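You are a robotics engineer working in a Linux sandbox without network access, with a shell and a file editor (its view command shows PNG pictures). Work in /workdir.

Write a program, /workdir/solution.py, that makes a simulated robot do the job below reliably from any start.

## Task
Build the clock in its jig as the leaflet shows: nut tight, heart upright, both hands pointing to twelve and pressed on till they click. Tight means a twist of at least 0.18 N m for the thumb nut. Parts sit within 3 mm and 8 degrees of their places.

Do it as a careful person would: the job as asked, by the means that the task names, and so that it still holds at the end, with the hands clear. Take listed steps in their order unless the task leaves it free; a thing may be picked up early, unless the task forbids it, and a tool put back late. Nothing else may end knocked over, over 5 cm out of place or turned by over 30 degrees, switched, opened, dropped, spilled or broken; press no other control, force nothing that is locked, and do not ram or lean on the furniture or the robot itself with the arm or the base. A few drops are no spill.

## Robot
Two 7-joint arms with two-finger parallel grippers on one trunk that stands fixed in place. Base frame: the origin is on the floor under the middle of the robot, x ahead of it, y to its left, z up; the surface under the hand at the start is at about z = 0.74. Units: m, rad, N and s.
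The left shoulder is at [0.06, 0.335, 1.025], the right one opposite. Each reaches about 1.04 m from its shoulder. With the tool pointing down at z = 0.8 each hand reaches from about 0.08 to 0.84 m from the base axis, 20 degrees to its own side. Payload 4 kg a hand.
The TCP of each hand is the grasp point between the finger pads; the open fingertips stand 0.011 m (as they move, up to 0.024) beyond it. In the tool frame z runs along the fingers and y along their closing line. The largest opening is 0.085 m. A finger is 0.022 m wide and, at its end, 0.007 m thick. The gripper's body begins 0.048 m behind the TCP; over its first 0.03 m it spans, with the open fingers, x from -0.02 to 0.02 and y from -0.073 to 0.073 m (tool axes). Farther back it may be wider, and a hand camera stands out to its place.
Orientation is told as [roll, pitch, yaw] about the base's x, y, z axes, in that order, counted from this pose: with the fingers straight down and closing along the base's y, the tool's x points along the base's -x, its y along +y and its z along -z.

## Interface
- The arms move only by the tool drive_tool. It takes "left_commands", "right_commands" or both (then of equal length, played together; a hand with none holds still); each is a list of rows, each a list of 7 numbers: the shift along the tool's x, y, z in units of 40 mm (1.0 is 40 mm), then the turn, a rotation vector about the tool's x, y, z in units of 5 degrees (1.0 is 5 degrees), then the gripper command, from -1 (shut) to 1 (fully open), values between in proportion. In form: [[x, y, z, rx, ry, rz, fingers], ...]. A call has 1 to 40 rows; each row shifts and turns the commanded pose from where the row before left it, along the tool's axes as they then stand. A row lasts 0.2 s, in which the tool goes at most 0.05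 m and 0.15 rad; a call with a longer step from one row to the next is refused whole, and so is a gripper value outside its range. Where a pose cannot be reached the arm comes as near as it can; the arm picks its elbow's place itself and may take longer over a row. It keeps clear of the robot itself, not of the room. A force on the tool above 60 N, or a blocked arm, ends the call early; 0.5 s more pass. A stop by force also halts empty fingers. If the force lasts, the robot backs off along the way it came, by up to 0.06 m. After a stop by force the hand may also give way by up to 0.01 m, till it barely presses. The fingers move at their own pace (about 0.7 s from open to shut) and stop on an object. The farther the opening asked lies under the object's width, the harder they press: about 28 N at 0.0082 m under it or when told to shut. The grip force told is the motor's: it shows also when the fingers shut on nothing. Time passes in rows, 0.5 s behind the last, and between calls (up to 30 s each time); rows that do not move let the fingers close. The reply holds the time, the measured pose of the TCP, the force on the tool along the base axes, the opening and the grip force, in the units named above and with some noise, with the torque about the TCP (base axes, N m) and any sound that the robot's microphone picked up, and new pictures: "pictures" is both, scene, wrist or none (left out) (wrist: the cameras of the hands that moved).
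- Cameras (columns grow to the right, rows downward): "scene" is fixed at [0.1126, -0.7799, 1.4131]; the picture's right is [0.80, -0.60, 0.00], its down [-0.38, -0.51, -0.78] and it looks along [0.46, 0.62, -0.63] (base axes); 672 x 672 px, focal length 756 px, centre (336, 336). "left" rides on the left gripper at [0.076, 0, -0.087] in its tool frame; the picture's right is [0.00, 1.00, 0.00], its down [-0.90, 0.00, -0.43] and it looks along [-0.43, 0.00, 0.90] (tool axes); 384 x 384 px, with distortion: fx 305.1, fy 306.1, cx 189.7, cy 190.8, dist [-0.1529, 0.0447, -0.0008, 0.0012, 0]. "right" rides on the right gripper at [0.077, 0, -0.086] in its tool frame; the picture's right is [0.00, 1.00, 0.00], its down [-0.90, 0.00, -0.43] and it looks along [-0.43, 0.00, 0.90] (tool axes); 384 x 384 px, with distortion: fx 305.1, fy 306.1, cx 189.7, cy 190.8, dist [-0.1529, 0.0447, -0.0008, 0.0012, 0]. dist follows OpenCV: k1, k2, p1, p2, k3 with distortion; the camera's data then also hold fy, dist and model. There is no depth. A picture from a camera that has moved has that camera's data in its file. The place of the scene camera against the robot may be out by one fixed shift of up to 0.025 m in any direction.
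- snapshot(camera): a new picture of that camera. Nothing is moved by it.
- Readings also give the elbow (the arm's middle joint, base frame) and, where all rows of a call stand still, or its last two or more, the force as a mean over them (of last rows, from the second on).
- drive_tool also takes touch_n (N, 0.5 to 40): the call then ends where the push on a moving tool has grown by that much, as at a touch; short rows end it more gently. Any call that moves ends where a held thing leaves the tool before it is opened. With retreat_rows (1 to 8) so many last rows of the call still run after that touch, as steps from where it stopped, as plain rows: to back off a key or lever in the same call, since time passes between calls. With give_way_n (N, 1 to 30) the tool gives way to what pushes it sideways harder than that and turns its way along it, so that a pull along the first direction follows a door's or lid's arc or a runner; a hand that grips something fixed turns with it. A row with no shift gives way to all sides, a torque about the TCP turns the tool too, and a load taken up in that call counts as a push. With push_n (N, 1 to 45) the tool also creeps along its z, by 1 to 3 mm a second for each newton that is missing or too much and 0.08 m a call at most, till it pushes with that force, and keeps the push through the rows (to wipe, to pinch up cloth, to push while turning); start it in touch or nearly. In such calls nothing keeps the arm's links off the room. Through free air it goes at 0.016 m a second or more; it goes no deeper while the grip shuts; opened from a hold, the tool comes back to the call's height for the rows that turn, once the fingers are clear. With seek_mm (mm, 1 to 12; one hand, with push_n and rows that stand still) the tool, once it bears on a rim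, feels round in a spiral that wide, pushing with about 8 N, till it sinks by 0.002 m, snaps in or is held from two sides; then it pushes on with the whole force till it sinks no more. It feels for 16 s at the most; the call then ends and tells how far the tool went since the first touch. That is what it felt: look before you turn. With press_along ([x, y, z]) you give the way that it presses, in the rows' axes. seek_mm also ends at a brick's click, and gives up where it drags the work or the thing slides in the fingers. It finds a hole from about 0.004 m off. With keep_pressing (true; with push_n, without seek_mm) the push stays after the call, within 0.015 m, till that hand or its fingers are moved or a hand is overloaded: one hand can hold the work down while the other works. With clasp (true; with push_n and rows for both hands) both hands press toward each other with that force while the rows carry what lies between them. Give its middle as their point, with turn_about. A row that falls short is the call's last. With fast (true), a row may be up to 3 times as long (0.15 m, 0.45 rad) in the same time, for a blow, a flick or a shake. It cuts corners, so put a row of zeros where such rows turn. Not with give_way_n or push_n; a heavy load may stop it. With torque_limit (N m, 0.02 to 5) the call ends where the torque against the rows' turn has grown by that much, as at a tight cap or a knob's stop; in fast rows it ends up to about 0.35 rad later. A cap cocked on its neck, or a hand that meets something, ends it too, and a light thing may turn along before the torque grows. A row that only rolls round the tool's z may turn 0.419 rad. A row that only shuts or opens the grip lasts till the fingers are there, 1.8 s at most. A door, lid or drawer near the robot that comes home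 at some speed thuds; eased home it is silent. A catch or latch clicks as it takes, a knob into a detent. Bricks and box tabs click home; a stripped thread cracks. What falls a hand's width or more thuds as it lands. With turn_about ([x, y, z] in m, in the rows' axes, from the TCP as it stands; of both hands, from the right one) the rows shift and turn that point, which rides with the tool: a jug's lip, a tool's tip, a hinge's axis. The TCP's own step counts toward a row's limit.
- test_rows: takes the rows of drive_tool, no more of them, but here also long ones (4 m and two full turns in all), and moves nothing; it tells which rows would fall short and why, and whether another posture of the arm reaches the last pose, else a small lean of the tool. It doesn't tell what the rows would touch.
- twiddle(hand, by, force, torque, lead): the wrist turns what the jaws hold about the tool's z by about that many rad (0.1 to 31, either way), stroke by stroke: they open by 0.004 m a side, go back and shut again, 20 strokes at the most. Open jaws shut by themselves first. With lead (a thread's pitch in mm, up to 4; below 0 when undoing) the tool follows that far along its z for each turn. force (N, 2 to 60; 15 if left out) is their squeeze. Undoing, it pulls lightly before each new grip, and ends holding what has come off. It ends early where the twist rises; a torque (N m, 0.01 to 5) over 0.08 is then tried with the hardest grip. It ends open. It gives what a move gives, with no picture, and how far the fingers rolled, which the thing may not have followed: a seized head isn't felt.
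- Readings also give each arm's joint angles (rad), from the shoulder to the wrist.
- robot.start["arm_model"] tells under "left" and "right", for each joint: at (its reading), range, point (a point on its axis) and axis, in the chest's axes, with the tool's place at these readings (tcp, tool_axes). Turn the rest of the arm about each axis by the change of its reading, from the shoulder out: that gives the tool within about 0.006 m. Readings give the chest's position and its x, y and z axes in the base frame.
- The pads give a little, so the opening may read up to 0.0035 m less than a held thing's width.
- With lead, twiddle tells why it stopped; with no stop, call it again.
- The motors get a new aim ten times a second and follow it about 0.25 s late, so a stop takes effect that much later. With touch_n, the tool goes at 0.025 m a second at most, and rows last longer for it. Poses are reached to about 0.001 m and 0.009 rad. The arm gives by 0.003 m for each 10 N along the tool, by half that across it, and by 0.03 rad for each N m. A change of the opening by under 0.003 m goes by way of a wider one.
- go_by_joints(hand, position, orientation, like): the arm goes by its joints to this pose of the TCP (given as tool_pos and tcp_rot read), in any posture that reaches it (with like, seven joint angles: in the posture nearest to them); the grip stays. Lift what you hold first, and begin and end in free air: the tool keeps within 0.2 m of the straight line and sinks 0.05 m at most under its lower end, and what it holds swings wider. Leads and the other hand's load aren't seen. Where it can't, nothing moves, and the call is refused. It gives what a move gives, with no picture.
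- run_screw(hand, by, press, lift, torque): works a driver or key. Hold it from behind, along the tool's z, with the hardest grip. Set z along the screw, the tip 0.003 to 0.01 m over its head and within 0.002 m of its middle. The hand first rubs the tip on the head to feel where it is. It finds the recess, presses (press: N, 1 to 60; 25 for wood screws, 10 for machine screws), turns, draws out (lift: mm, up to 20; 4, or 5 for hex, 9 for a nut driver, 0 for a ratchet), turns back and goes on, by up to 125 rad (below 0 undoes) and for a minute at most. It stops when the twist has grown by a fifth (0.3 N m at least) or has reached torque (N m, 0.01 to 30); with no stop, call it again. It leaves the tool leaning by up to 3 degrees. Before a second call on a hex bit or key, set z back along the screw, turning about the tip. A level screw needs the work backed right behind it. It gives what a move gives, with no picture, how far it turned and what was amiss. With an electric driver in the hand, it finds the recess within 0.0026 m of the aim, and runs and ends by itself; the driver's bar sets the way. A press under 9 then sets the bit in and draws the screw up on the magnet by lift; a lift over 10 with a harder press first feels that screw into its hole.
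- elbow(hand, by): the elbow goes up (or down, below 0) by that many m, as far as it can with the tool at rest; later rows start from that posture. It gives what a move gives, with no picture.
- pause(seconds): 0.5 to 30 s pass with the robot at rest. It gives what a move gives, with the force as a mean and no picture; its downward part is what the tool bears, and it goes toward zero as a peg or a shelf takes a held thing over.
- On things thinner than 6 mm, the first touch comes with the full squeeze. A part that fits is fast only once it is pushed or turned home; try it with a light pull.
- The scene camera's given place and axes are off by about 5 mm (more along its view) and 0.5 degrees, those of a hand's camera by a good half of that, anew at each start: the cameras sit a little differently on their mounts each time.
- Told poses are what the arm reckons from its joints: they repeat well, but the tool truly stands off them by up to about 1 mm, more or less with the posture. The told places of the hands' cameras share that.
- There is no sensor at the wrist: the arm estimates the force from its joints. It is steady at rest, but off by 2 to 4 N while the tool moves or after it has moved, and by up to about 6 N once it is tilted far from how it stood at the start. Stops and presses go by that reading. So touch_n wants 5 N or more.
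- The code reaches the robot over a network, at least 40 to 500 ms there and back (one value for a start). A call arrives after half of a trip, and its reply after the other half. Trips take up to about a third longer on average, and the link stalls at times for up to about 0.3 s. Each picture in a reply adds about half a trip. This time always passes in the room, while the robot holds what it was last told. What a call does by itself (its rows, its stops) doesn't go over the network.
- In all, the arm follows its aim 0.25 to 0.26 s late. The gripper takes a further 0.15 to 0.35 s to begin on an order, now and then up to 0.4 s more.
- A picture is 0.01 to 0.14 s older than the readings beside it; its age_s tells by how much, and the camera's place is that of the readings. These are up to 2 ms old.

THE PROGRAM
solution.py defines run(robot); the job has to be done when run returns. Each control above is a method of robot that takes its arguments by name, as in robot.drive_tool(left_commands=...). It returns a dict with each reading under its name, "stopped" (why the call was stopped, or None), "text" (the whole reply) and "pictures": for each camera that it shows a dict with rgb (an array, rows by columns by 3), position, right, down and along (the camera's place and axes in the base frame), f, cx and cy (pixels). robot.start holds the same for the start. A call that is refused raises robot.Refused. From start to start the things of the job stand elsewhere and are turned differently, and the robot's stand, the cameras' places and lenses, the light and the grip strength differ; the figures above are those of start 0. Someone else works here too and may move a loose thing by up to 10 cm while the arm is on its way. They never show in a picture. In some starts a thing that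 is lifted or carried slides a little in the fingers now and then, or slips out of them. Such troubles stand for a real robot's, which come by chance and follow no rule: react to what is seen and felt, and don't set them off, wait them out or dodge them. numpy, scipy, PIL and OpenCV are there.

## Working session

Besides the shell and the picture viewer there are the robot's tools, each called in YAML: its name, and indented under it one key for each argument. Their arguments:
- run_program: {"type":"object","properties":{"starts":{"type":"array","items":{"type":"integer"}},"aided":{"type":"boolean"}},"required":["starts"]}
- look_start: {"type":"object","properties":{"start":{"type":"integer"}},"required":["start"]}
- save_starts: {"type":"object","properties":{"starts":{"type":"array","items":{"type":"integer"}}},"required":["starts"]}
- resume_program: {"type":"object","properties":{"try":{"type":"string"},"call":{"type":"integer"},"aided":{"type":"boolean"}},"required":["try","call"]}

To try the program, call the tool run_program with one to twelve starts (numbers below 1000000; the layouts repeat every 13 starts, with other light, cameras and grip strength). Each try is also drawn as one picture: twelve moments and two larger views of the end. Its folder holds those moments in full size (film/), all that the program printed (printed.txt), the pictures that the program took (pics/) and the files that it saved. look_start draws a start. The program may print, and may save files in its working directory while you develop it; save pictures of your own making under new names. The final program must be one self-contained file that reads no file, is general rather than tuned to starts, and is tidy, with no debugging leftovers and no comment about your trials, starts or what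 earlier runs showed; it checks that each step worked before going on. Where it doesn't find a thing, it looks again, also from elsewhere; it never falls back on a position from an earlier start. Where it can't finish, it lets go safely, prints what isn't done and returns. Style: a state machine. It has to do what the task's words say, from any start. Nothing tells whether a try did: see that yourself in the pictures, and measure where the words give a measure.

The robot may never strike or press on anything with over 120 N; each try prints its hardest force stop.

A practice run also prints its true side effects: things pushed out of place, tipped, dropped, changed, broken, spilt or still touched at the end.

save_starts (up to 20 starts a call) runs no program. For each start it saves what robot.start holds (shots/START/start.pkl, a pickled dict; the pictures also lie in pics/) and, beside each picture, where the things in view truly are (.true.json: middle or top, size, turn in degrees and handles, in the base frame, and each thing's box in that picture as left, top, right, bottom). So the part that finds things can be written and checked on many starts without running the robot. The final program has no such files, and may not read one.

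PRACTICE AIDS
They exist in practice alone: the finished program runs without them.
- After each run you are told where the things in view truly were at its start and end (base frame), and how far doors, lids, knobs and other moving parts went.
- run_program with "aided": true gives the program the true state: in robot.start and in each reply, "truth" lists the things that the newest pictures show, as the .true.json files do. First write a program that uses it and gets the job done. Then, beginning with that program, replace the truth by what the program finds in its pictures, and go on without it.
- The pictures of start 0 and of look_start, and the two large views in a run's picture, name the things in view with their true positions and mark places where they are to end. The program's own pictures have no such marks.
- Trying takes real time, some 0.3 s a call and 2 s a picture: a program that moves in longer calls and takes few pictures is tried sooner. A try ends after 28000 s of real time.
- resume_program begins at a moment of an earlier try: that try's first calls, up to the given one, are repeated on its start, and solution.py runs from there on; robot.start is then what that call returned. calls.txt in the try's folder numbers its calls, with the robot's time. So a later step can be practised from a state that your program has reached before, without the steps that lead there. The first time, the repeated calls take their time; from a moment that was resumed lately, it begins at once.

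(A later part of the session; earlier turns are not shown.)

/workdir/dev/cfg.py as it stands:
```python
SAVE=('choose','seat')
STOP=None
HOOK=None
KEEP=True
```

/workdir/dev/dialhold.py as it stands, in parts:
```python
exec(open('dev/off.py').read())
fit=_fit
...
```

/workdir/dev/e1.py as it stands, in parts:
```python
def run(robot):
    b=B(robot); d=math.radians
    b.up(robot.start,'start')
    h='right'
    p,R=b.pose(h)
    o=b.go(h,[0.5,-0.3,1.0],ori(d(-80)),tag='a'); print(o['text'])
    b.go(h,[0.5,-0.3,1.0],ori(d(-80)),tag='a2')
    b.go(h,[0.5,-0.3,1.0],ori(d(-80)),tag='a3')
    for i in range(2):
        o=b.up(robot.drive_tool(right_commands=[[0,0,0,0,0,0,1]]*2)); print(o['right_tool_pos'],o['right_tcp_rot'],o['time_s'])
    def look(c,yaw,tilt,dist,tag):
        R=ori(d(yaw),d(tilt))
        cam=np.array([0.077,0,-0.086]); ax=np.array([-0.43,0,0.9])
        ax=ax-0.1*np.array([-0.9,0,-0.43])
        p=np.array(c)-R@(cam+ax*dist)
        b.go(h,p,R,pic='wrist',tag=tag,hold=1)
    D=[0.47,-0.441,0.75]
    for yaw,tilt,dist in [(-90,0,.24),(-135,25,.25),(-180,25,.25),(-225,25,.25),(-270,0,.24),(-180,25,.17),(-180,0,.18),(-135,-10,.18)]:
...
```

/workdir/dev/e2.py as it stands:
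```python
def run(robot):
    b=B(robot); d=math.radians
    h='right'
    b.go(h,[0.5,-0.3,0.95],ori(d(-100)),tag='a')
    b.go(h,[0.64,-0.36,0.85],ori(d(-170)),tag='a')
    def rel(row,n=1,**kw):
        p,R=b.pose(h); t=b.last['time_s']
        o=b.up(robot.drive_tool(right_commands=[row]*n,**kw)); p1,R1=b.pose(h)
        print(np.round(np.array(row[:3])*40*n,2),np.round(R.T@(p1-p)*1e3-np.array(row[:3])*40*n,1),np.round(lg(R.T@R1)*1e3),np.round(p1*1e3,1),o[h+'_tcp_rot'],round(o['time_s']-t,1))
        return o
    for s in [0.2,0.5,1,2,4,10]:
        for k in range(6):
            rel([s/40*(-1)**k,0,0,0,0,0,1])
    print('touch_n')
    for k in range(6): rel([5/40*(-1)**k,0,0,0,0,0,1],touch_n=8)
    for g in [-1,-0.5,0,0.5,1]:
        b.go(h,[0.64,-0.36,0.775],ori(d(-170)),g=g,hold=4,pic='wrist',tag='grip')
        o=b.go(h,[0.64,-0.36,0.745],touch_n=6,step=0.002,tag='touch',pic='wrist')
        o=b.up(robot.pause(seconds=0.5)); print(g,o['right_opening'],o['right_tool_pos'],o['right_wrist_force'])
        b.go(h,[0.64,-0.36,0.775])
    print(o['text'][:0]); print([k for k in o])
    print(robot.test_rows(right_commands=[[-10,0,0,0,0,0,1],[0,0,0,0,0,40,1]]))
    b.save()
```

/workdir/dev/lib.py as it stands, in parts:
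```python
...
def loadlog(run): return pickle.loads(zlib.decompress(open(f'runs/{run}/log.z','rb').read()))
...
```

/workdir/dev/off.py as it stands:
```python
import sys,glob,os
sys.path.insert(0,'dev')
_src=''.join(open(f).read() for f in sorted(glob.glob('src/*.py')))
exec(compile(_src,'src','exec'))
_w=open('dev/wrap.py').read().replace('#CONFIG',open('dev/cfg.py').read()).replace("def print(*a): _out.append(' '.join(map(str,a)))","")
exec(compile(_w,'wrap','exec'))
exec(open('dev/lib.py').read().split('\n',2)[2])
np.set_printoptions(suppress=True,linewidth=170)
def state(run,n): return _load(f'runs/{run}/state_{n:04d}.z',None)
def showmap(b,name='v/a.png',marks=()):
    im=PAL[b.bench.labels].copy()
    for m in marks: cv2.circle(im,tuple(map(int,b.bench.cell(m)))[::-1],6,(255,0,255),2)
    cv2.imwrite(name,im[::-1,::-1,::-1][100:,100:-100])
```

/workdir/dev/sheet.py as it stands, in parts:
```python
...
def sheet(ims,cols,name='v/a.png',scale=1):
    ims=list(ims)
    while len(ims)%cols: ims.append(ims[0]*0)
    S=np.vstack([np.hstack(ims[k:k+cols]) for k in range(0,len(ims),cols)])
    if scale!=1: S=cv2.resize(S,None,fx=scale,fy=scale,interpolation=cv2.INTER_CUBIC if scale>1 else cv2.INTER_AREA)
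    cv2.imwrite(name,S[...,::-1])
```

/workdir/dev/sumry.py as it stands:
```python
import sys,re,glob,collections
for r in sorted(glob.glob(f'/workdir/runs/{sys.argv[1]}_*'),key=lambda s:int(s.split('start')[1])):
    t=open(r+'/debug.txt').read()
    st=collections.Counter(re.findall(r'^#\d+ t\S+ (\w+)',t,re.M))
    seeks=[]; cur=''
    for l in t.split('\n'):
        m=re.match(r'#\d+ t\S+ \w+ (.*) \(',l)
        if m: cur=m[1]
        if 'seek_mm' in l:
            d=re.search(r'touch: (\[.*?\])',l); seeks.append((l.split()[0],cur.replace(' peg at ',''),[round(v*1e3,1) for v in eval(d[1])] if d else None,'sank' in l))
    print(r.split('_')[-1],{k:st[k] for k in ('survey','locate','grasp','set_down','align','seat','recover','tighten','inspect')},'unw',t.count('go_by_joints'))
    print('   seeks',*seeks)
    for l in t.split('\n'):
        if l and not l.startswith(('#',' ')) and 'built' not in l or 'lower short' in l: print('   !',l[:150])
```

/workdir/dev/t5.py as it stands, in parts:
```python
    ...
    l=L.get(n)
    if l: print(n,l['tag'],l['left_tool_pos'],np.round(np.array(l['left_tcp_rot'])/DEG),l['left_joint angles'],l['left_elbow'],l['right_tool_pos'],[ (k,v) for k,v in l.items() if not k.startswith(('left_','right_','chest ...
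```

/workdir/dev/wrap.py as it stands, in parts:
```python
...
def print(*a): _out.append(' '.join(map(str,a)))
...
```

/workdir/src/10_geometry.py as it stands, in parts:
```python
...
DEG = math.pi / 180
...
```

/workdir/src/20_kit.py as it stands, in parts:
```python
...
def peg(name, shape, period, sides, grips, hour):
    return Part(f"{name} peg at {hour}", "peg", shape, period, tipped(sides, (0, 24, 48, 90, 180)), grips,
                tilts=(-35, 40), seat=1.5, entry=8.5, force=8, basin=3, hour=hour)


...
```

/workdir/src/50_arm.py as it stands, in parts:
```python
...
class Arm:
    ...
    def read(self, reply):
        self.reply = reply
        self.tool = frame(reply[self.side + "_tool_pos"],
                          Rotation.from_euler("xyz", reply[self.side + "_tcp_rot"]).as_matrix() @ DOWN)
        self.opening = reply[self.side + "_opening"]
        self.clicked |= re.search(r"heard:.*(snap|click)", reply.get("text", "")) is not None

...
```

```bash
cd /workdir && python3 dev/sumry.py 025 | cut -c1-330; for s in 70 71 72 73 74 75 76 77 78 79 80 81; do echo -n "$s snaps: "; grep -c "heard: snap" runs/025_start$s/debug.txt; grep "heard" runs/025_start$s/debug.txt | grep -v snap | cut -c1-250; done
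```

```text
start70 {'survey': 1, 'locate': 32, 'grasp': 23, 'set_down': 4, 'align': 18, 'seat': 18, 'recover': 2, 'tighten': 1, 'inspect': 1} unw 0
   seeks ('#153', 'square9', [-4.1, 9.7, -11.9], True) ('#221', 'green4', [2.7, -3.2, -6.1], True)
   ! SET_DOWN pink peg at 10: it slipped out of the fingers
   ! GRASP dial: it slipped out of the fingers
   ! the square peg at 9 is not seen to be in its place
start71 {'survey': 1, 'locate': 20, 'grasp': 18, 'set_down': 1, 'align': 17, 'seat': 17, 'recover': 0, 'tighten': 1, 'inspect': 1} unw 0
   seeks
start72 {'survey': 1, 'locate': 23, 'grasp': 22, 'set_down': 4, 'align': 19, 'seat': 17, 'recover': 2, 'tighten': 1, 'inspect': 1} unw 0
   seeks ('#153', 'square9', [-5.0, 0.1, -8.0], True) ('#193', 'green4', [1.3, 1.1, -5.1], True)
   ! ALIGN thumb nut: it slipped out of the fingers
   ! ALIGN blue peg at 7: it cannot be seated as it lies in the fingers now
start73 {'survey': 1, 'locate': 21, 'grasp': 19, 'set_down': 1, 'align': 17, 'seat': 17, 'recover': 0, 'tighten': 1, 'inspect': 1} unw 0
   seeks ('#215', 'pink10', [2.5, -0.2, -5.7], True)
   ! the movement is no longer where it was
start74 {'survey': 1, 'locate': 23, 'grasp': 19, 'set_down': 2, 'align': 17, 'seat': 17, 'recover': 0, 'tighten': 1, 'inspect': 1} unw 0
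   seeks ('#163', 'heart12', [1.1, -1.5, -7.7], True) ('#192', 'green4', [0.0, -2.0, -7.7], True)
start75 {'survey': 1, 'locate': 20, 'grasp': 20, 'set_down': 2, 'align': 17, 'seat': 17, 'recover': 1, 'tighten': 1, 'inspect': 1} unw 0
   seeks ('#152', 'heart12', [1.2, -0.3, -7.7], True) ('#259', 'blue7', [0.3, -0.9, -7.7], True)
   ! GRASP minute hand: the fingers closed to 0 mm on it
start76 {'survey': 2, 'locate': 26, 'grasp': 22, 'set_down': 3, 'align': 18, 'seat': 18, 'recover': 2, 'tighten': 1, 'inspect': 1} unw 1
   seeks ('#138', 'heart12', [1.3, 0.0, -0.7], False) ('#175', 'heart12', [-2.0, -4.7, -7.8], True)
   ! the dial is no longer where it was
   ! the heart peg at 12 is not seen to be in its place
   ! LOCATE heart peg at 12: the left arm stopped on its way: None
   ! RECOVER heart peg at 12: the left arm finds no way
start77 {'survey': 1, 'locate': 17, 'grasp': 17, 'set_down': 0, 'align': 17, 'seat': 17, 'recover': 0, 'tighten': 1, 'inspect': 1} unw 0
   seeks
start78 {'survey': 1, 'locate': 23, 'grasp': 19, 'set_down': 2, 'align': 17, 'seat': 17, 'recover': 0, 'tighten': 1, 'inspect': 1} unw 0
   seeks ('#123', 'square6', [2.5, -1.0, -7.1], True) ('#190', 'yellow2', [-3.1, -0.6, -7.8], True)
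   ! the pink peg at 10 is not seen to be in its place
start79 {'survey': 1, 'locate': 18, 'grasp': 17, 'set_down': 0, 'align': 17, 'seat': 17, 'recover': 0, 'tighten': 1, 'inspect': 1} unw 0
   seeks ('#145', 'teal5', [2.6, -0.5, -7.8], True)
start80 {'survey': 1, 'locate': 22, 'grasp': 21, 'set_down': 3, 'align': 17, 'seat': 17, 'recover': 1, 'tighten': 1, 'inspect': 1} unw 0
   seeks ('#180', 'heart12', [0.4, 0.3, -7.6], True)
   ! GRASP square peg at 6: the fingers closed to 0 mm on it
   !    lower short [520.0,76.5,764.3,-90,45] [520.3  77.  767.4] [1.5, -2.4, 4.9] [-0.208, 1.368, -1.127, 1.651, 0.951, 0.37, 0.555]
start81 {'survey': 1, 'locate': 34, 'grasp': 30, 'set_down': 11, 'align': 19, 'seat': 19, 'recover': 4, 'tighten': 1, 'inspect': 1} unw 0
   seeks ('#269', 'heart12', [0.4, -1.9, -7.9], True) ('#284', 'teal5', [-1.7, -1.4, -8.2], True)
   !    lower short [711.4,-243.8,765.8,-90,-0] [ 712.2 -244.3  768.2] [-1.4, -2.7, 6.0] [0.077, 1.107, -0.141, 0.922, 0.143, 1.119, 1.37]
   ! GRASP minute hand: the fingers meet something on the way to it
   ! ALIGN heart peg at 12: it cannot be seated as it lies in the fingers now
   ! LOCATE heart peg at 12: the right arm finds no way
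   ! the heart peg at 12 is no longer where it was
   ! SET_DOWN heart peg at 12: the right arm finds no way
   !    lower short [613.9,-280.1,834.3,-180,-1] [ 614.7 -280.2  836.5] [-2.5, -3.3, 6.0] [0.075, 0.787, -0.023, 1.379, 0.017, 0.979, -0.096]
   !    lower short [614.8,-280.0,834.3,-180,-1] [ 615.3 -279.9  836.6] [-2.3, -1.9, 6.2] [0.073, 0.789, -0.023, 1.375, 0.017, 0.981, -0.094]
   !    lower short [615.8,-280.1,834.3,-180,-1] [ 616.1 -279.8  836.6] [-3.1, -2.6, 5.5] [0.073, 0.791, -0.023, 1.372, 0.017, 0.984, -0.094]
   ! the minute hand is not seen to be in its place
70 snaps: 2
71 snaps: 2
72 snaps: 2
73 snaps: 2
74 snaps: 2
75 snaps: 2
76 snaps: 2
77 snaps: 2
78 snaps: 2
79 snaps: 2
80 snaps: 2
81 snaps: 2
```

```bash
cd /workdir && awk '/locate heart peg at 12/{f=1} f' runs/025_start81/debug.txt | grep -v "ag 0.[0-4]. d" | cut -c1-210 | sed -n 1,110p
```

```text
#148 t695.8 locate heart peg at 12 (1910)
   #150 search heart peg at 12 (732.6,194.5,740.0 yaw41.9 lean0.0) iou 0.95 ag 0.93 paint True 2.0s
#150 t702.7 plan heart peg at 12 (1925)
   cost 1.91 right grasp[728.0,190.4,776.3,-138,32] put[688.2,-279.6,803.5,-180,32] w23.3 op32.3 final True 0.3s
#150 t702.7 grasp heart peg at 12 (1925)
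   #151 fit HEART (732.1,194.2,740.0 yaw42.1 lean0.0) ag 0.95 d[-0.4 -0.2  0. ] w[-0.   0.   0.3]
   #153 fit HEART (730.6,195.3,740.0 yaw42.0 lean0.0) ag 0.93 d[-1.3  0.7  0. ] w[ 0.  0. -1.]
   opening 23.7 tool-put 
#154 t714.9 align heart peg at 12 (1951)
   #155 hold d[-0.4  0.4 -0.5] w[-0.1 -1.4  0.1] lean 1 ag 0.99 1.1s 
   #155 fit DIAL (614.0,-280.0,765.7 yaw-0.4 lean0.0) ag 1.00 d[-0.4 -0.9  0. ] w[0. 0. 0.]
ALIGN heart peg at 12: it cannot be seated as it lies in the fingers now
#155 t720.6 recover heart peg at 12 (1964)
#156 t723.2 set_down heart peg at 12 (1968)
   #157 hold d[ 0.3 -0.4  0.1] w[ 0.3 -1.1 -0.4] lean 1 ag 1.00 1.2s 
#160 t737.0 locate heart peg at 12 (1992)
   #162 search heart peg at 12 (621.6,-541.9,749.5 yaw-60.3 lean90.0) iou 0.92 ag 0.78 paint True 2.0s
#162 t742.2 plan heart peg at 12 (2001)
   cost 2.67 right grasp[645.3,-528.5,768.1,-150,-25] put[522.8,-577.1,767.2,-150,65] w23.3 op32.3 final False 0.1s
#162 t742.2 grasp heart peg at 12 (2001)
   #163 fit HEART (621.2,-542.8,749.5 yaw-59.5 lean90.0) ag 0.90 d[-0.4 -0.9  0.1] w[0.  0.  0.8]
   #165 fit HEART (619.9,-543.0,749.8 yaw-55.9 lean89.9) ag 0.65 d[-1.2 -0.3  0. ] w[-0.  -0.   1.3]
   opening 23.1 tool-put 
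#166 t754.4 set_down heart peg at 12 (2017)
   #167 hold d[ 0.2 -0.1 -0.7] w[ 5.  -0.4 -2.3] lean 1 ag 0.97 1.4s 
#170 t768.0 locate heart peg at 12 (2038)
LOCATE heart peg at 12: the right arm finds no way
#170 t768.0 recover heart peg at 12 (2038)
#174 t778.3 locate heart peg at 12 (2051)
   #176 search heart peg at 12 (546.6,-562.2,749.5 yaw-54.6 lean90.0) iou 0.91 ag 0.90 paint True 1.9s
#176 t783.2 plan heart peg at 12 (2059)
   cost 1.50 right grasp[566.5,-548.2,767.8,-145,-35] put[603.0,-617.0,764.4,-150,55] w23.3 op32.3 final False 0.1s
#176 t783.2 grasp heart peg at 12 (2059)
the heart peg at 12 is no longer where it was
   opening 32.0 tool-put 
#177 t788.5 locate heart peg at 12 (2066)
   #180 search heart peg at 12 (620.5,-577.8,749.4 yaw-55.0 lean90.0) iou 0.92 ag 0.94 paint True 1.7s
#180 t796.5 plan heart peg at 12 (2079)
   cost 2.30 right grasp[642.9,-562.2,768.1,-145,-25] put[613.8,-556.6,767.3,-270,65] w23.3 op32.3 final False 0.1s
#180 t796.5 grasp heart peg at 12 (2079)
   #181 fit HEART (619.8,-578.2,749.4 yaw-54.9 lean90.0) ag 0.92 d[-0.8 -0.4  0.1] w[-0.   0.   0.1]
   #183 fit HEART (617.5,-579.5,749.3 yaw-50.2 lean89.9) ag 0.69 d[-2.3 -1.1  0. ] w[-0.  -0.   1.1]
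   opening 23.1 tool-put 
#184 t808.5 set_down heart peg at 12 (2093)
   #185 hold d[ 0.2  1.2 -1. ] w[ 3.8 -0.8 -1.8] lean 1 ag 0.95 1.4s 
#188 t824.2 locate heart peg at 12 (2118)
   #191 search heart peg at 12 (613.6,-584.7,749.4 yaw4.9 lean90.0) iou 0.90 ag 0.71 paint True 2.0s
#191 t833.6 plan heart peg at 12 (2132)
   cost 1.95 right grasp[616.0,-611.8,768.1,-265,-25] put[603.7,-557.0,767.2,-270,65] w23.3 op32.3 final False 0.1s
#191 t833.6 grasp heart peg at 12 (2132)
   #192 fit HEART (614.3,-582.9,749.6 yaw4.2 lean90.0) ag 0.80 d[0.7 1.8 0.1] w[-0.   0.  -0.6]
   #194 fit HEART (613.6,-582.5,749.6 yaw3.5 lean90.0) ag 0.92 d[-0.2  0.4  0. ] w[-0.   0.  -0.6]
   opening 23.7 tool-put 
#195 t846.2 set_down heart peg at 12 (2147)
   #196 hold d[ 0.9  0.1 -0.2] w[-2.3 -0.6  1.1] lean 1 ag 0.95 1.1s 
#199 t859.6 locate heart peg at 12 (2167)
   #202 search heart peg at 12 (602.6,-583.8,749.6 yaw-0.4 lean90.0) iou 0.90 ag 0.73 paint True 2.2s
#202 t869.0 plan heart peg at 12 (2181)
   cost 1.72 right grasp[602.6,-608.2,767.9,-270,-35] put[583.6,-596.8,764.4,-150,55] w23.3 op32.3 final False 0.1s
#202 t869.0 grasp heart peg at 12 (2181)
   #203 fit HEART (602.6,-583.6,749.6 yaw-1.2 lean90.0) ag 0.80 d[0.  0.2 0.1] w[ 0.  -0.  -0.7]
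   #205 fit HEART (602.9,-581.4,749.5 yaw-1.9 lean90.1) ag 0.68 d[1.  2.2 0. ] w[ 0.  -0.  -3.3]
   opening 23.1 tool-put 
#206 t882.0 set_down heart peg at 12 (2195)
   #207 hold d[ 3.2 -1.2 -2.4] w[-5.6 -1.6  2.1] lean 2 ag 0.99 1.1s 
#210 t897.4 locate heart peg at 12 (2217)
   #213 search heart peg at 12 (608.5,-583.3,749.5 yaw-62.0 lean90.0) iou 0.93 ag 0.82 paint True 1.8s
#213 t907.0 plan heart peg at 12 (2230)
   cost 2.43 right grasp[632.6,-570.7,768.1,-152,-25] put[603.8,-556.5,767.2,-270,65] w23.3 op32.3 final False 0.1s
#213 t907.0 grasp heart peg at 12 (2230)
   #214 fit HEART (608.0,-583.2,749.6 yaw-61.9 lean90.0) ag 0.86 d[-0.5  0.1  0. ] w[ 0.  -0.   0.1]
   #216 fit HEART (605.4,-583.7,749.6 yaw-58.9 lean89.9) ag 0.72 d[-2.4 -0.8  0. ] w[0. 0. 1.]
   opening 23.7 tool-put 
#217 t919.4 set_down heart peg at 12 (2244)
   #218 hold d[ 0.2  1.2 -0.9] w[ 4.4 -0.6 -2.1] lean 1 ag 0.96 1.3s 
#221 t935.2 locate heart peg at 12 (2267)
   #224 search heart peg at 12 (604.1,-584.8,749.5 yaw3.9 lean90.0) iou 0.92 ag 0.71 paint True 1.8s
#224 t944.6 plan heart peg at 12 (2280)
   cost 1.85 right grasp[606.1,-611.9,768.1,-266,-25] put[593.7,-557.2,767.2,-270,65] w23.3 op32.3 final False 0.1s
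#224 t944.6 grasp heart peg at 12 (2280)
   #225 fit HEART (604.2,-584.6,749.6 yaw2.9 lean90.0) ag 0.80 d[0.1 0.2 0.1] w[ 0.  0. -1.]
   #227 fit HEART (603.8,-583.3,749.5 yaw1.3 lean89.9) ag 1.00 d[-0.9  1.1  0. ] w[0.  0.  0.4]
   opening 23.1 tool-put 
#228 t957.5 set_down heart peg at 12 (2294)
   #229 hold d[ 0.5 -0.4 -0.6] w[-0.3 -0.4  0.1] lean 1 ag 0.97 1.0s 
#232 t972.5 locate heart peg at 12 (2315)
   #235 search heart peg at 12 (592.7,-586.1,749.4 yaw3.3 lean90.0) iou 0.89 ag 0.70 paint True 2.1s
#235 t981.9 plan heart peg at 12 (2328)
   cost 1.76 right grasp[594.3,-613.3,768.1,-267,-25] put[573.2,-607.0,767.2,-150,65] w23.3 op32.3 final False 0.1s
#235 t981.9 grasp heart peg at 12 (2328)
   #236 fit HEART (593.0,-584.6,749.5 yaw2.3 lean90.0) ag 0.80 d[0.3 1.5 0.1] w[ 0. -0. -1.]
   #238 fit HEART (592.9,-583.3,749.6 yaw13.9 lean90.4) ag 1.00 d[-0.8  1.2  0. ] w[ 0.  -0.   0.8]
   opening 23.7 tool-put 
#239 t994.5 set_down heart peg at 12 (2342)
SET_DOWN heart peg at 12: the right arm finds no way
#240 t998.7 recover heart peg at 12 (2348)
#241 t1000.1 set_down heart peg at 12 (2349)
   #242 hold d[ 0.6 -0.6  0.3] w[ 1.1 -0.  -0.5] lean 1 ag 0.57 1.2s 
#245 t1018.9 locate heart peg at 12 (2376)
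   #248 search heart peg at 12 (475.2,-92.0,749.5 yaw4.4 lean90.0) iou 0.91 ag 0.73 paint True 2.0s
#248 t1028.5 plan heart peg at 12 (2389)
   cost 1.76 right grasp[473.5,-67.6,767.8,-86,-35] put[486.2,-113.2,764.4,-90,55] w23.3 op32.3 final False 0.2s
#248 t1028.5 grasp heart peg at 12 (2390)
   #249 fit HEART (475.5,-93.3,749.6 yaw4.5 lean90.0) ag 0.90 d[ 0.2 -1.4  0.1] w[-0.  -0.   0.1]
   #251 fit HEART (475.2,-93.9,749.6 yaw18.9 lean89.5) ag 0.88 d[-0.2 -0.6  0. ] w[-0.  -0.   0.9]
   opening 23.7 tool-put 
#252 t1041.5 set_down heart peg at 12 (2405)
   #253 hold d[ 0.8 -0.5 -0. ] w[ 3.6 -0.8 -2.5] lean 1 ag 0.99 1.1s 
#256 t1055.0 locate heart peg at 12 (2424)
   #259 search heart peg at 12 (486.1,-93.3,740.0 yaw92.9 lean0.0) iou 0.95 ag 0.93 paint True 1.7s
```

```bash
cd /workdir && cat src/60_plan.py && cat src/40_bench.py
```

```text
# ---------------------------------------------------------------- planning

PAD = 11 * MM               # half the width of a finger
ABOVE_FLOOR = 1.6 * MM      # the fingertips stay so far above what lies under them
TILTS = np.array([-35, -25, -12, 0, 12, 22, 32, 38, 45, 55, 65]) * DEG


@dataclass
class Move:
    """How a part is to be taken and where it is to be put."""

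    cost: float
    arm: Arm
    grip: Grip
    grasp: np.ndarray       # the stance in which the fingers close
    hold: np.ndarray        # the part's pose in the tool frame
    width: float
    put_tilt: float
    final: bool             # whether it goes to its seat or onto the table
    opening: float = WIDE
    put: np.ndarray = None  # the stance in which the fingers open again
    crowding: float = 0.0   # how much of the cost is due to things near the part


def closing_yaws(grip, pose):
    """Yaws of the tool whose closing line crosses a part as the grip wants it."""
    if grip.angle is not None:
        lines = [pose[:3, :3] @ heading(grip.angle * DEG)]
    elif abs(pose[2, 2]) > 0.997:
        lines = [heading(angle * DEG) for angle in range(0, 180, 15)]
    else:
        lines = [unit(np.cross(Z, pose[:3, 2]))]
    return [azimuth(line) + side * 90 * DEG for line in lines if abs(line[2]) < 0.3 for side in (1, -1)]


def upright_tilt(turn):
    """The tool's tilt at which a part, so turned in the tool frame, stands upright."""
    return math.atan2(turn[0, 2], -turn[2, 2])


def pad_places(part, grip, turn, tilt, put_tilt, final):
    """Ways to set the pads on a part that is so turned in the tool frame: (cost, its origin there, its width).

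    The fingertips keep off what lies under them when it is taken, and when it is seated or stood up.
    """
    low, high = part.span(grip, turn)
    touch = np.c_[np.tile(grip.anchor, (24, 1)), np.linspace(*grip.band, 24)] * MM @ turn.T
    middle = touch.mean(0)
    floors = []
    for angle, putting in [(tilt, False), (put_tilt, True)][:1 + (final or part.kind == "peg")]:
        up = [math.sin(angle), 0, -math.cos(angle)] @ turn
        sunk = final if putting else up[2] > 0.99
        under = grip.band[0] * MM if sunk else (part.shape.points @ up).min()
        floors.append((math.sin(angle), math.cos(angle), under + ABOVE_FLOOR))
    for offset in (0, -3, 3, -6, 6, -8, 8, -10, 10):
        x = middle[0] + offset * MM
        tip = min(middle[2] + 9 * MM, *((x * s - PAD * abs(s) - floor) / c for s, c, floor in floors))
        share, rim = (np.mean((np.abs(touch[:, 0] - x) < PAD - margin) & (touch[:, 2] < tip)) for margin in (2 * MM, 0))
        firm = share * np.ptp(grip.band) > (5 if final else 4)
        if firm or not final and rim * np.ptp(grip.band) > 3.5:     # a corner of the pads will do in a tight place
            origin = np.array([-x, -(low + high) / 2, finger_tip(high - low) - tip])
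            cost = 2.5 * max(0, 0.85 - share) + 0.04 * abs(offset) + 1.5 * (not grip.seats) + 4 * (not firm)
            yield cost, origin, high - low


def fouls(part, move):
    """Whether the gripper would meet the part itself anywhere but with its pads."""
    wire = apply(move.hold, part.shape.wire)
    return any(gripper_shape(round(opening, 3)).gaps(wire).min() < gap
               for opening, gap in ((move.opening, 0.5 * MM), (move.width + 3 * MM, 0)))


def placing(arm, hold, goal, yaw, tilt):
    """The stance of that yaw and tilt which brings the origin of a held part to a point."""
    tool = tool_pose([0, 0, 0, yaw, tilt])
    tool[:3, 3] = goal - tool[:3, :3] @ hold[:3, 3]
    return arm.stance_of(tool)


def seatings(arm, part, hold, seat):
    """All stances that bring a held part to its seat."""
    tilt = upright_tilt(hold)
    yaw = azimuth(seat[:3, 0]) - azimuth((tool_pose([0, 0, 0, 0, tilt]) @ hold)[:3, 0])
    turns = np.arange(0, TURN - 0.01, part.period or 15 * DEG)
    return [placing(arm, hold, seat[:3, 3], yaw + turn, tilt) for turn in turns]


def effort(arm, stance):
    """The cost of working in a stance; infinite if it, or the way up from it, is out of reach."""
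    strain = max(arm.strain(stance), arm.strain(raised(stance, 0.06)))
    twist = stance[3] - azimuth(stance[:3] - arm.shoulder) - arm.sign * 180 * DEG
    return 1.5 * strain ** 2 + 0.06 * twist ** 2 + 0.6 * stance[4] ** 2 if strain < 0.97 else math.inf


class Planner:
    """Chooses the arm and the stances with which a part is taken and put."""

    def __init__(self, arms, bench):
        self.arms, self.bench = arms, bench
        self.failed = []    # stances in which taking something went wrong

    def crowding(self, stance, opening):
        """The cost of the hand's nearness to other things in a stance."""
        gap = self.bench.clearance(apply(tool_pose(raised(stance, 2.5 * MM)), hand_points(round(opening, 3))), 3.5 * MM)
        return 0.0 if gap > 0.008 else 12 * ((0.008 - gap) / 0.008) ** 4

    def grasps(self, part, pose, final):
        """The ways to take a part, as moves that have no end yet."""
        for grip in part.grips:
            for yaw, tilt in itertools.product(closing_yaws(grip, pose) if grip.seats or not final else (), TILTS):
                axes = tool_pose([0, 0, 0, yaw, tilt])[:3, :3]
                turn = axes.T @ pose[:3, :3]
                for more, put_tilt in self.put_tilts(part, turn, final):
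                    for cost, origin, width in pad_places(part, grip, turn, tilt, put_tilt, final):
                        for arm in self.arms:
                            grasp = arm.stance_of(frame(pose[:3, 3] - axes @ origin, axes))
                            again = sum(norm(grasp[:2] - old[:2]) < 0.02 and norm(wrap(grasp[3:] - old[3:])) < 0.3
                                        for old in self.failed)
                            yield Move(cost + more + effort(arm, grasp) + arm.shyness + 2 * again,
                                       arm, grip, grasp, frame(origin, turn), width, put_tilt, final)

    @staticmethod
    def put_tilts(part, turn, final):
        """Tilts with which a part, so turned in the tool frame, may be put, and the cost of what is then left to do."""
        standing = upright_tilt(turn)
        if final:
            return [(0, standing)] if part.tilts[0] - 5 < standing / DEG < part.tilts[1] + 5 else []
        options = []
        for cost, wanted, basin in ((0, standing, part.basin), (4, standing + 90 * DEG, 12), (4, standing - 90 * DEG, 12)):
            tilt = np.clip(wrap(wanted), TILTS[0] - 3 * DEG, TILTS[-1])
            if abs(wrap(wanted - tilt)) < basin * DEG:
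                options.append((cost + 2 * abs(wrap(wanted - tilt)), tilt))
        return options

    def table_puts(self, part, move, spots):
        """Stances that set a held part down at one of the spots, with their costs."""
        arm, hand = move.arm, hand_points(round(move.width + 6 * MM, 3))
        for yaw in np.arange(12) * 30 * DEG:
            tool = tool_pose([0, 0, 0, yaw, move.put_tilt])
            pose = tool @ move.hold
            fall = max(0.0, apply(pose, part.shape.points)[:, 2].min() - apply(tool, hand)[:, 2].min() + MM)
            for cost, spot in spots if fall < (MM if part.kind == "peg" else 15 * MM) else ():
                goal = rested(part.shape, pose[:3, :3], *spot, self.bench.top + fall)
                stance = placing(arm, move.hold, goal[:3, 3], yaw, move.put_tilt)
                bearing = azimuth(goal[:3, 3] - self.arms[0].shoulder)
                if lean(goal) > 60 * DEG:
                    cost += 2 * wrap(azimuth(-goal[:3, 2]) - bearing) ** 2
                elif part.kind in ("movement", "hand"):
                    cost += 0.3 * wrap(azimuth(goal[:3, 0]) - bearing) ** 2
                yield cost + effort(arm, stance) + 50 * fall, stance

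    def best_put(self, move, puts, limit):
        """The cheapest of the puts with the room for the hand counted in, if it costs less than the limit."""
        best = None
        for cost, put in sorted(puts, key=lambda option: option[0]):
            if cost >= limit:
                break
            cost += self.crowding(put, move.width + 6 * MM)
            if cost < limit:
                best, limit = (cost, put), cost - 0.05
        return best

    def cheapest(self, part, moves, puts, limit):
        best = None
        for move in sorted(moves, key=lambda move: move.cost):
            if move.cost >= limit:
                break
            move.crowding, move.opening = min((self.crowding(move.grasp, opening) + extra, opening) for opening, extra in
                                              ((min(move.width + 9 * MM, WIDE), 0.0), (move.width + 5 * MM, 0.3)))
            move.cost += move.crowding
            if move.cost >= limit or fouls(part, move):
                continue
            if option := self.best_put(move, puts(move), limit - move.cost):
                move.cost, move.put = move.cost + option[0], option[1]
                best, limit = move, move.cost - 0.1
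        return best

    def to_seat(self, part, pose, seat, limit):
        """The best way to bring a part straight to its seat, if there is one."""
        def puts(move):
            return [(effort(move.arm, stance), stance) for stance in seatings(move.arm, part, move.hold, seat)]

        return self.cheapest(part, self.grasps(part, pose, True), puts, limit)

    def to_table(self, part, pose, limit):
        """The best way to set a part down in the open, nearer to upright or handier than it lies now."""
        spots = self.bench.open_spots(part.shape.radius, pose[:2, 3], self.arms[0].shoulder)
        return self.cheapest(part, self.grasps(part, pose, False), lambda move: self.table_puts(part, move, spots), limit)

    def unload(self, part, move):
        """The best stance in which to set down a part that is in the hand, if there is one."""
        move.put_tilt = np.clip(upright_tilt(move.hold), TILTS[0], TILTS[-1])
        spots = self.bench.open_spots(part.shape.radius, move.arm.stance[:2], self.arms[0].shoulder)
        option = self.best_put(move, self.table_puts(part, move, spots), 50)
        return option and option[1]

# ---------------------------------------------------------------- the table

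class Bench:
    """A map of the paints on the table in 1 mm cells, and the bodies known to stand on it."""

    CORNER, CELLS = np.array([0.15, -0.9]), np.array([1000, 1600])
    PLANE = 12 * MM         # height at which pictures are laid on the map
    LOOSE = 25 * MM         # no small loose part is taller
    TALL = 65 * MM          # nor is the movement, or a dial that is propped on something
    FLAT = 14 * MM          # no loose wooden plate is taller

    def __init__(self, top):
        self.top = top
        self.jig = self.leaflet = None
        self.built = {}     # the pose of each part that is in the clock
        self.tallest = self.TALL
        self.berth = 4 * MM     # the extra room that the hands give the leaflet
        self.wipe()

    def wipe(self):
        self.labels = np.full(self.CELLS, -1, np.int8)
        self.slant = np.full(self.CELLS, np.inf, np.float32)
        self.distances = None

    def cell(self, points):
        cells = np.clip(np.round((np.asarray(points)[..., :2] - self.CORNER) / MM).astype(int), 0, self.CELLS - 1)
        return cells[..., 0], cells[..., 1]

    def place(self, cells):
        return self.CORNER + np.asarray(cells) * MM

    def bodies(self, but=None):
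        """The jig and the parts in it, as shapes with poses."""
        return [(JIG, self.jig)] + [(part.shape, pose) for part, pose in self.built.items() if part is not but]

    def add(self, view, without=(), carried=(), grace=0.35):
        """Lay a view on the map where it looks down about as steeply as the one before.

        The clock is drawn as plain wood, the bodies to go without as table, and those carried not at all.
        """
        labels = view.labels.copy()

        def cover(shape, pose, label, paints=None, spared=()):
            mask = cv2.dilate(np.uint8(view.silhouette(shape, pose, paints)), np.ones((7, 7))) > 0
            labels[mask & view.free & ~view.painted(*spared)] = label

        if self.leaflet is not None:
            cover(LEAFLET, self.leaflet, -1)
            for shape, pose in self.bodies():
                cover(shape, pose, LABEL["wood"], set(shape.paints) - {"wood"}, VIVID * (shape is MOVEMENT))
        for bodies, label in ((without, LABEL["table"]), (carried, -1)):
            for shape, pose in bodies:
                cover(shape, pose, label)
        height = view.eye[2] - self.top - self.PLANE
        (i0, i1), (j0, j1) = self.cell(view.eye + np.array([[-0.8], [0.8]]) * height)
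        grid = self.place(np.stack(np.mgrid[i0:i1 + 1, j0:j1 + 1], -1))
        pixels = np.float32(view.project(np.dstack([grid, np.full(grid.shape[:2], self.top + self.PLANE)])))
        seen = cv2.remap(np.float32(labels), pixels[..., 0], pixels[..., 1], cv2.INTER_NEAREST, borderValue=-1)
        slant = np.linalg.norm(grid - view.eye[:2], axis=2) / height
        window = np.s_[i0:i1 + 1, j0:j1 + 1]
        newer = (seen >= 0) & (slant < np.minimum(self.slant[window] + grace, 0.8))
        self.labels[window][newer], self.slant[window][newer] = seen[newer], slant[newer]
        self.distances = None

    def draw(self, shape, pose, paint):
        """Paint a body's place on the map, with a margin."""
        mask = np.zeros(self.CELLS, np.uint8)
        for corners in shape.corners:
            cv2.fillConvexPoly(mask, cv2.convexHull(np.int32(np.c_[self.cell(apply(pose, corners))][:, ::-1])), 1)
        self.labels[cv2.dilate(mask, np.ones((13, 13))) > 0] = LABEL[paint]
        self.distances = None

    def painted(self, *paints):
        return np.uint8(np.isin(self.labels, [LABEL[paint] for paint in paints]))

    def find_plate(self, shape, period):
        """The pose in which the map best shows a large wooden body standing free."""
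        step, reach = 4, 30
        wood, table, white, yellow = (cv2.resize(np.float32(self.painted(*paints)), None, fx=1 / step, fy=1 / step,
                                                 interpolation=cv2.INTER_AREA)
                                      for paints in (("wood",), ("table",), family("white"), WARM))
        results = []
        for yaw in np.arange(-period / 2, period / 2 + 1e-6, 4 * DEG):
            drawing = np.zeros((2 * reach + 1,) * 2, np.uint8)
            for paint, corners in zip(shape.paints, shape.corners):
                outline = (corners @ spin(Z * yaw).T)[:, 1::-1] / (step * MM) + reach
                shade = {"wood": 1, "white": 2, "yellow": 3}.get(paint, 1)
                cv2.fillConvexPoly(drawing, cv2.convexHull(np.int32(outline * 16)), shade, cv2.LINE_8, 4)
            around = (cv2.dilate(drawing, np.ones((7, 7))) > 0) & (drawing == 0)
            terms = [(wood, drawing == 1, 2), (white, drawing == 2, 0.5), (yellow, drawing == 3, 0.5), (table, around, 1)]
            score = sum(cv2.filter2D(mask, -1, np.float32(region) * weight / region.sum())
                        for mask, region, weight in terms if region.any())
            _, peak, _, (j, i) = cv2.minMaxLoc(score)
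            results.append((upright(*self.place((np.array([i, j]) + 0.5) * step), self.top, yaw), peak))
        return likeliest(results)[0]

    def spots(self, part):
        """Places where the map shows the part's paint, those most like it first."""
        mask = self.painted(*family(part.paint))
        mask |= cv2.morphologyEx(mask, cv2.MORPH_CLOSE, np.ones((13, 13))) & self.painted("wood")     # an upturned stem
        mask = opened(mask, 2 if part.kind == "hand" else 5)
        count, blobs, stats, middles = cv2.connectedComponentsWithStats(mask)
        size = np.ptp(part.shape.points[:, :2], axis=0).max() / MM
        found = []
        for number in range(1, count):
            j, i, width, height, area = stats[number]
            window = np.s_[max(i - 8, 0):i + height + 8, max(j - 8, 0):j + width + 8]
            blob, labels = blobs[window] == number, self.labels[window]
            beside = labels[(cv2.dilate(np.uint8(blob), np.ones((13, 13))) > 0) & ~blob & (labels >= 0)]
            lies_free = len(beside) and max(np.mean(beside == LABEL[paint]) for paint in ("table", "wood")) >= 0.2
            if not 60 < area < 9000 or not lies_free:
                continue
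            length = 2 * cv2.minEnclosingCircle(np.float32(np.argwhere(blob)))[1]
            doubt = abs(math.log(length / (size + 5))) + 0.3 * (1 - np.mean(labels[blob] == LABEL[part.paint]))
            if doubt < 0.75:
                found.append((doubt + 0.3 * np.mean(beside != LABEL["table"]), self.place(middles[number][::-1])))
        return [place for _, place in sorted(found, key=lambda spot: spot[0])]

    def floors(self, spot):
        """Heights of the surfaces on which something near a spot may lie."""
        i, j = self.cell(spot)
        off_centre = norm(spot - self.jig[:2, 3]) / MM
        if off_centre < 100 and len(self.built) >= 2:
            heights = [36.3] + [45.6] * int(off_centre < 35) + [0] * int(off_centre > 90)
        elif off_centre < 105:
            heights = [0, 10, 20, 26]
        else:
            wood = np.mean(self.labels[max(i - 25, 0):i + 26, max(j - 25, 0):j + 26] == LABEL["wood"])
            heights = [0] + [10, 14] * int(wood > 0.25)
        return [self.top + height * MM for height in heights]

    def room(self):
        """Distance of each cell from the loose parts, and from flat wooden things."""
        if self.distances is None:
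            loose = np.uint8((self.labels > LABEL["white"]) & (self.labels != LABEL["wood"]))
            flat = cv2.circle(self.painted("wood"), tuple(map(int, self.cell(self.jig[:2, 3])))[::-1], 125, 0, -1)
            self.distances = [cv2.distanceTransform(1 - opened(mask, 4), cv2.DIST_L2, 5) * MM for mask in (loose, flat)]
        return self.distances

    def open_spots(self, radius, near, shoulder):
        """Places in the open and in easy reach of a shoulder, for something of that radius: (cost, place)."""
        other = opened(1 - self.painted("table"), 5)
        places = np.mgrid[0.36:0.74:0.01, -0.62:0.2:0.01].reshape(2, -1).T
        room = np.minimum(cv2.distanceTransform(1 - other, cv2.DIST_L2, 5)[self.cell(places)] * MM,
                          np.linalg.norm(places - self.jig[:2, 3], axis=1) - 0.11) - radius
        cost = (20 * np.maximum(0.06 - room, 0) + 200 * np.maximum(0.02 - room, 0)
                + 1.5 * np.linalg.norm(places - near, axis=1)
                + 30 * np.maximum(np.abs(np.linalg.norm(places - shoulder[:2], axis=1) - 0.53) - 0.1, 0))
        spots = []
        for _ in range(6):
            spots.append((cost.min(), places[cost.argmin()]))
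            cost = np.where(np.linalg.norm(places - spots[-1][1], axis=1) < 0.08, np.inf, cost)
        return spots

    def clearance(self, points, enough):
        """How near the points come to anything on the table; a gap that is enough counts as wide
        toward the table and toward bodies whose place is known well."""
        height, cells = points[:, 2] - self.top, self.cell(points)
        gap = height.min()
        for shape, pose in self.bodies():
            local = apply(inverse(pose), points)
            near = ((local > shape.points.min(0) - 0.01) & (local < shape.points.max(0) + 0.01)).all(1)
            if near.any():
                gap = min(gap, shape.gaps(local[near]).min())
        loose, flat = self.room()
        return min(gap * 0.008 / enough, np.maximum(loose[cells], height - self.LOOSE).min(),
                   np.maximum(flat[cells], (height - self.FLAT) * 0.008 / enough).min(),
                   BEHIND_LEAFLET.gaps(apply(inverse(self.leaflet), points)).min() - self.berth)

    def headroom(self, points):
        """How far the points are above everything, taken broadly, and from the leaflet."""
        if self.jig is None:
            return points[:, 2].min() - self.top - 0.2
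        skyline = np.full(len(points), self.top + self.tallest)
        for shape, pose in self.bodies():
            near = np.linalg.norm(points[:, :2] - pose[:2, 3], axis=1) < shape.radius + 0.025
            skyline[near] = np.maximum(skyline[near], pose[2, 3] + shape.points[:, 2].max())
        return min((points[:, 2] - skyline).min(), BEHIND_LEAFLET.gaps(apply(inverse(self.leaflet), points)).min())
```

```bash
cd /workdir && cat > dev/setdowns.py <<'E'
import sys,re,glob
rows=[]
for r in sorted(sum((glob.glob(f'/workdir/runs/{a}_*') for a in sys.argv[1:]),[])):
    try: L=open(r+'/debug.txt').read().split('\n')
    except: continue
    last=None
    for i,l in enumerate(L):
        if l.startswith('   cost'): last=l
        m=re.match(r'#(\d+) t\S+ set_down (.*peg.*) \(',l)
        if m:
            rec=any('recover' in q for q in L[i-2:i])
            hold=next((q for q in L[i+1:i+3] if ' hold ' in q),'')
            touch=[q for q in L[i+1:i+6] if 'TOUCH' in q]
            nxt=next((q for q in L[i+1:] if 'search '+m[2] in q),'')
            pm=re.search(r'(\w+) grasp\[(.*?)\] put\[(.*?)\]',last)
            lean=re.search(r'lean([\d.]+)',nxt); hl=re.search(r'lean (\d+) ag (\S+)',hold)
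            rows.append((m[2].split()[0] if m[2].split()[0] in('heart','square') else 'round',r.split('/')[-1],m[1],'REC' if rec else pm[2].split(',')[-1]+'>'+pm[3],pm[1],hl and hl.groups(),len(touch),lean and float(lean[1])))
for r in sorted(rows):
    if r[0]!='round' or (r[-1] or 0)>5: print(*r)
import collections
print(collections.Counter((r[0],(r[-1] or 0)>5) for r in rows))
E
python3 dev/setdowns.py 019 020 021 022 023 025 | cut -c1-150; sed -n 1,144p src/20_kit.py | grep -n -i "heart\|stem\|basin\|def peg\|SQUARE" 
```

```text
heart 021_start56 29 0>423.7,-4.1,774.3,-150,-0 right ('0', '0.95') 0 0.0
heart 023_start59 174 0>496.3,-14.0,767.3,-90,38 right ('2', '0.88') 2 0.0
heart 023_start69 29 0>423.7,-4.1,774.3,-150,0 right ('0', '0.94') 0 0.0
heart 025_start81 156 REC right ('1', '1.00') 0 90.0
heart 025_start81 166 -25>522.8,-577.1,767.2,-150,65 right ('1', '0.97') 0 90.0
heart 025_start81 184 -25>613.8,-556.6,767.3,-270,65 right ('1', '0.95') 0 90.0
heart 025_start81 195 -25>603.7,-557.0,767.2,-270,65 right ('1', '0.95') 0 90.0
heart 025_start81 206 -35>583.6,-596.8,764.4,-150,55 right ('2', '0.99') 0 90.0
heart 025_start81 217 -25>603.8,-556.5,767.2,-270,65 right ('1', '0.96') 0 90.0
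heart 025_start81 228 -25>593.7,-557.2,767.2,-270,65 right ('1', '0.97') 0 90.0
heart 025_start81 239 -25>573.2,-607.0,767.2,-150,65 right None 0 90.0
heart 025_start81 241 REC right ('1', '0.57') 0 90.0
heart 025_start81 252 -35>486.2,-113.2,764.4,-90,55 right ('1', '0.99') 0 0.0
round 021_start50 201 55>477.2,-110.0,767.7,-150,-35 right ('91', '0.82') 0 90.0
round 021_start50 228 45>508.0,-39.6,767.4,210,-38 left ('99', '0.85') 0 90.0
round 021_start56 223 REC right ('13', '0.91') 0 49.6
round 023_start60 208 0>431.9,173.2,765.8,60,0 left ('90', '0.98') 0 90.0
round 023_start61 213 45>380.4,208.0,767.4,240,-38 left ('97', '0.77') 0 90.0
round 023_start63 215 55>437.3,-70.0,767.7,-150,-35 right ('90', '0.91') 1 90.0
round 023_start64 151 55>417.2,-30.0,767.7,-150,-35 right ('90', '0.93') 0 90.0
round 025_start70 271 55>529.9,-370.0,767.7,-180,-35 right ('91', '0.90') 0 90.0
round 025_start70 32 0>680.0,-300.0,774.3,-180,0 right None 0 180.0
round 025_start72 272 REC left ('34', '0.77') 0 90.0
round 025_start76 236 55>477.3,-110.0,767.7,-150,-35 right ('91', '0.93') 0 90.0
square 021_start46 130 -35>533.7,-19.4,764.8,210,55 left ('3', '0.96') 0 0.0
square 021_start46 30 12>443.3,-38.1,767.5,30,12 left ('91', '0.90') 0 90.0
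square 021_start49 127 -25>369.6,143.4,767.5,-60,65 right ('1', '0.72') 0 0.0
square 021_start54 154 22>523.8,96.6,768.1,60,22 left ('90', '0.93') 0 90.0
square 021_start54 166 -35>503.7,80.6,764.7,210,55 left ('1', '0.93') 0 0.0
square 023_start59 120 -35>533.7,-19.4,764.8,210,55 left ('0', '0.96') 0 0.0
square 023_start59 30 12>443.3,-28.1,767.5,30,12 left ('91', '0.92') 0 90.0
square 023_start60 125 22>493.8,26.6,768.1,60,22 left ('89', '0.82') 0 90.0
square 023_start60 137 -35>473.8,20.7,764.7,210,55 left ('2', '0.95') 0 0.0
square 023_start62 137 -25>369.6,173.3,767.5,-60,65 right ('1', '0.99') 0 0.0
square 023_start67 148 22>523.8,96.6,768.1,60,22 left ('89', '0.98') 1 90.0
square 023_start67 160 -35>503.8,80.6,764.7,210,55 left ('4', '0.95') 0 90.0
square 023_start67 174 -35>503.9,80.7,764.6,210,55 left ('3', '0.92') 0 0.0
square 025_start70 165 55>553.9,48.0,767.7,210,-35 left ('1', '0.99') 0 0.0
square 025_start72 136 -35>471.3,-320.0,764.7,180,55 left ('2', '0.98') 0 0.0
square 025_start72 30 12>443.3,-38.1,767.5,30,12 left ('91', '0.93') 0 90.0
square 025_start75 121 -25>513.3,-0.4,767.5,-210,65 right ('2', '0.91') 0 0.0
square 025_start80 123 45>520.0,76.5,766.5,-90,45 right ('90', '0.89') 1 90.0
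square 025_start80 135 -35>493.8,90.7,764.7,210,55 left ('4', '0.97') 0 0.0
Counter({('round', False): 33, ('square', False): 11, ('round', True): 11, ('heart', True): 9, ('square', True): 8, ('heart', False): 4})
5:def stem(outline):
28:    pieces = [("wood", square(149), [0, 10]), ("wood", box(-36.3, -28.6, -28.6, 28.6), [10, 20]),
40:    holes = [hole(ring(3.9, *hour_place(h), 16) if h % 3 else square(7.95, *hour_place(h)), 10) for h in range(12)]
52:MOVEMENT = Shape(("black", square(56), [0, 16.3]), ("black", box(27, 44, -8.5, 8.5), [0, 4]),
56:SQUARE = Shape(("black", square(17.7), [8.6, 21.7]), stem(square(7.6)))
57:HEART = Shape(lobe(1), lobe(-1), stem(square(7.6)))
63:    return Shape((paint, ring(9.9), [8.5, 19.6, (22.5, 0.86), (23.4, 0.3)]), stem(ring(3.85, corners=16)))
95:    basin: float = 45       # let go leaning by less than this (degrees), it comes to rest upright
115:def peg(name, shape, period, sides, grips, hour):
117:                tilts=(-35, 40), seat=1.5, entry=8.5, force=8, basin=3, hour=hour)
125:                tilts=(-12, 12), seat=seat, entry=45.7 - seat, force=8, basin=35)
132:    square_grips = [Grip(angle, (8.5, 22), seats=angle % 90 == 0) for angle in (0, 90, 45, 135, 23, 67, 113, 157)]
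133:    heart_grips = [Grip(angle, (8.5, 22), (0, 1)) for angle in (0, 45, 90, 135)]
141:            *(peg("square", SQUARE, TURN / 4, [0], square_grips, hour) for hour in (3, 6, 9)),
142:            peg("heart", HEART, TURN, range(0, 360, 45), heart_grips, 12),
```

```bash
cd /workdir && cat > /tmp/t.py <<'E'
exec(open('dev/off.py').read())
log=loadlog('025_start81')
ims=[]
for e in log:
    if e['n'] in (157,160,185,188,196,199,229,232,253,256,207,210):
        p=e['pictures']['right']; im=np.array(p['rgb']).copy(); cv2.putText(im,f"{e['n']} {e['tag'][:8]}",(4,16),0,0.6,(255,255,0),2); ims.append(im)
        print(e['n'],e['right_tool_pos'],np.round(np.array(e['right_tcp_rot'])/DEG,1),e['right_wrist_force'],e['right_opening'])
sheet(ims,4)
E
python3 /tmp/t.py
```

```text
157 [0.6077, -0.5527, 0.8149] [   0.2   33.8 -149.3] [-0.8, -1.3, 0.8] 0.0237
160 [0.6056, -0.5516, 0.8138] [   0.    34.8 -149.4] [-1.3, -2.5, 0.7] 0.0312
185 [0.6138, -0.5571, 0.8074] [-0.6 64.9 89.9] [-3.6, -0.3, -1.2] 0.0231
188 [0.6138, -0.5573, 0.807] [-0.3 65.9 90.2] [-2.9, -2.9, -2.4] 0.0312
196 [0.6029, -0.5566, 0.807] [-0.6 65.  90.1] [-3.2, -2.5, 1.2] 0.0237
199 [0.6035, -0.557, 0.8056] [ 0.1 65.3 90.7] [-2.1, -2.6, -1.8] 0.0325
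207 [0.5833, -0.5976, 0.8041] [   0.1   55.2 -149.5] [-1.5, -0.5, 1.4] 0.0231
210 [0.5836, -0.5973, 0.8015] [   0.2   56.4 -149.4] [-2.1, -1.2, 1.3] 0.0312
229 [0.5937, -0.5576, 0.8059] [-0.2 64.7 90.3] [-1.9, -1.9, -1.0] 0.0231
232 [0.5934, -0.5571, 0.8072] [ 0.4 65.1 90.9] [-1.1, -3.7, 0.1] 0.0312
253 [0.4866, -0.1135, 0.8038] [  0.2  55.5 -89.5] [1.5, -1.9, -0.4] 0.0237
256 [0.4864, -0.1136, 0.8036] [  0.   56.2 -89.6] [-0.1, -2.2, -0.4] 0.0325
```

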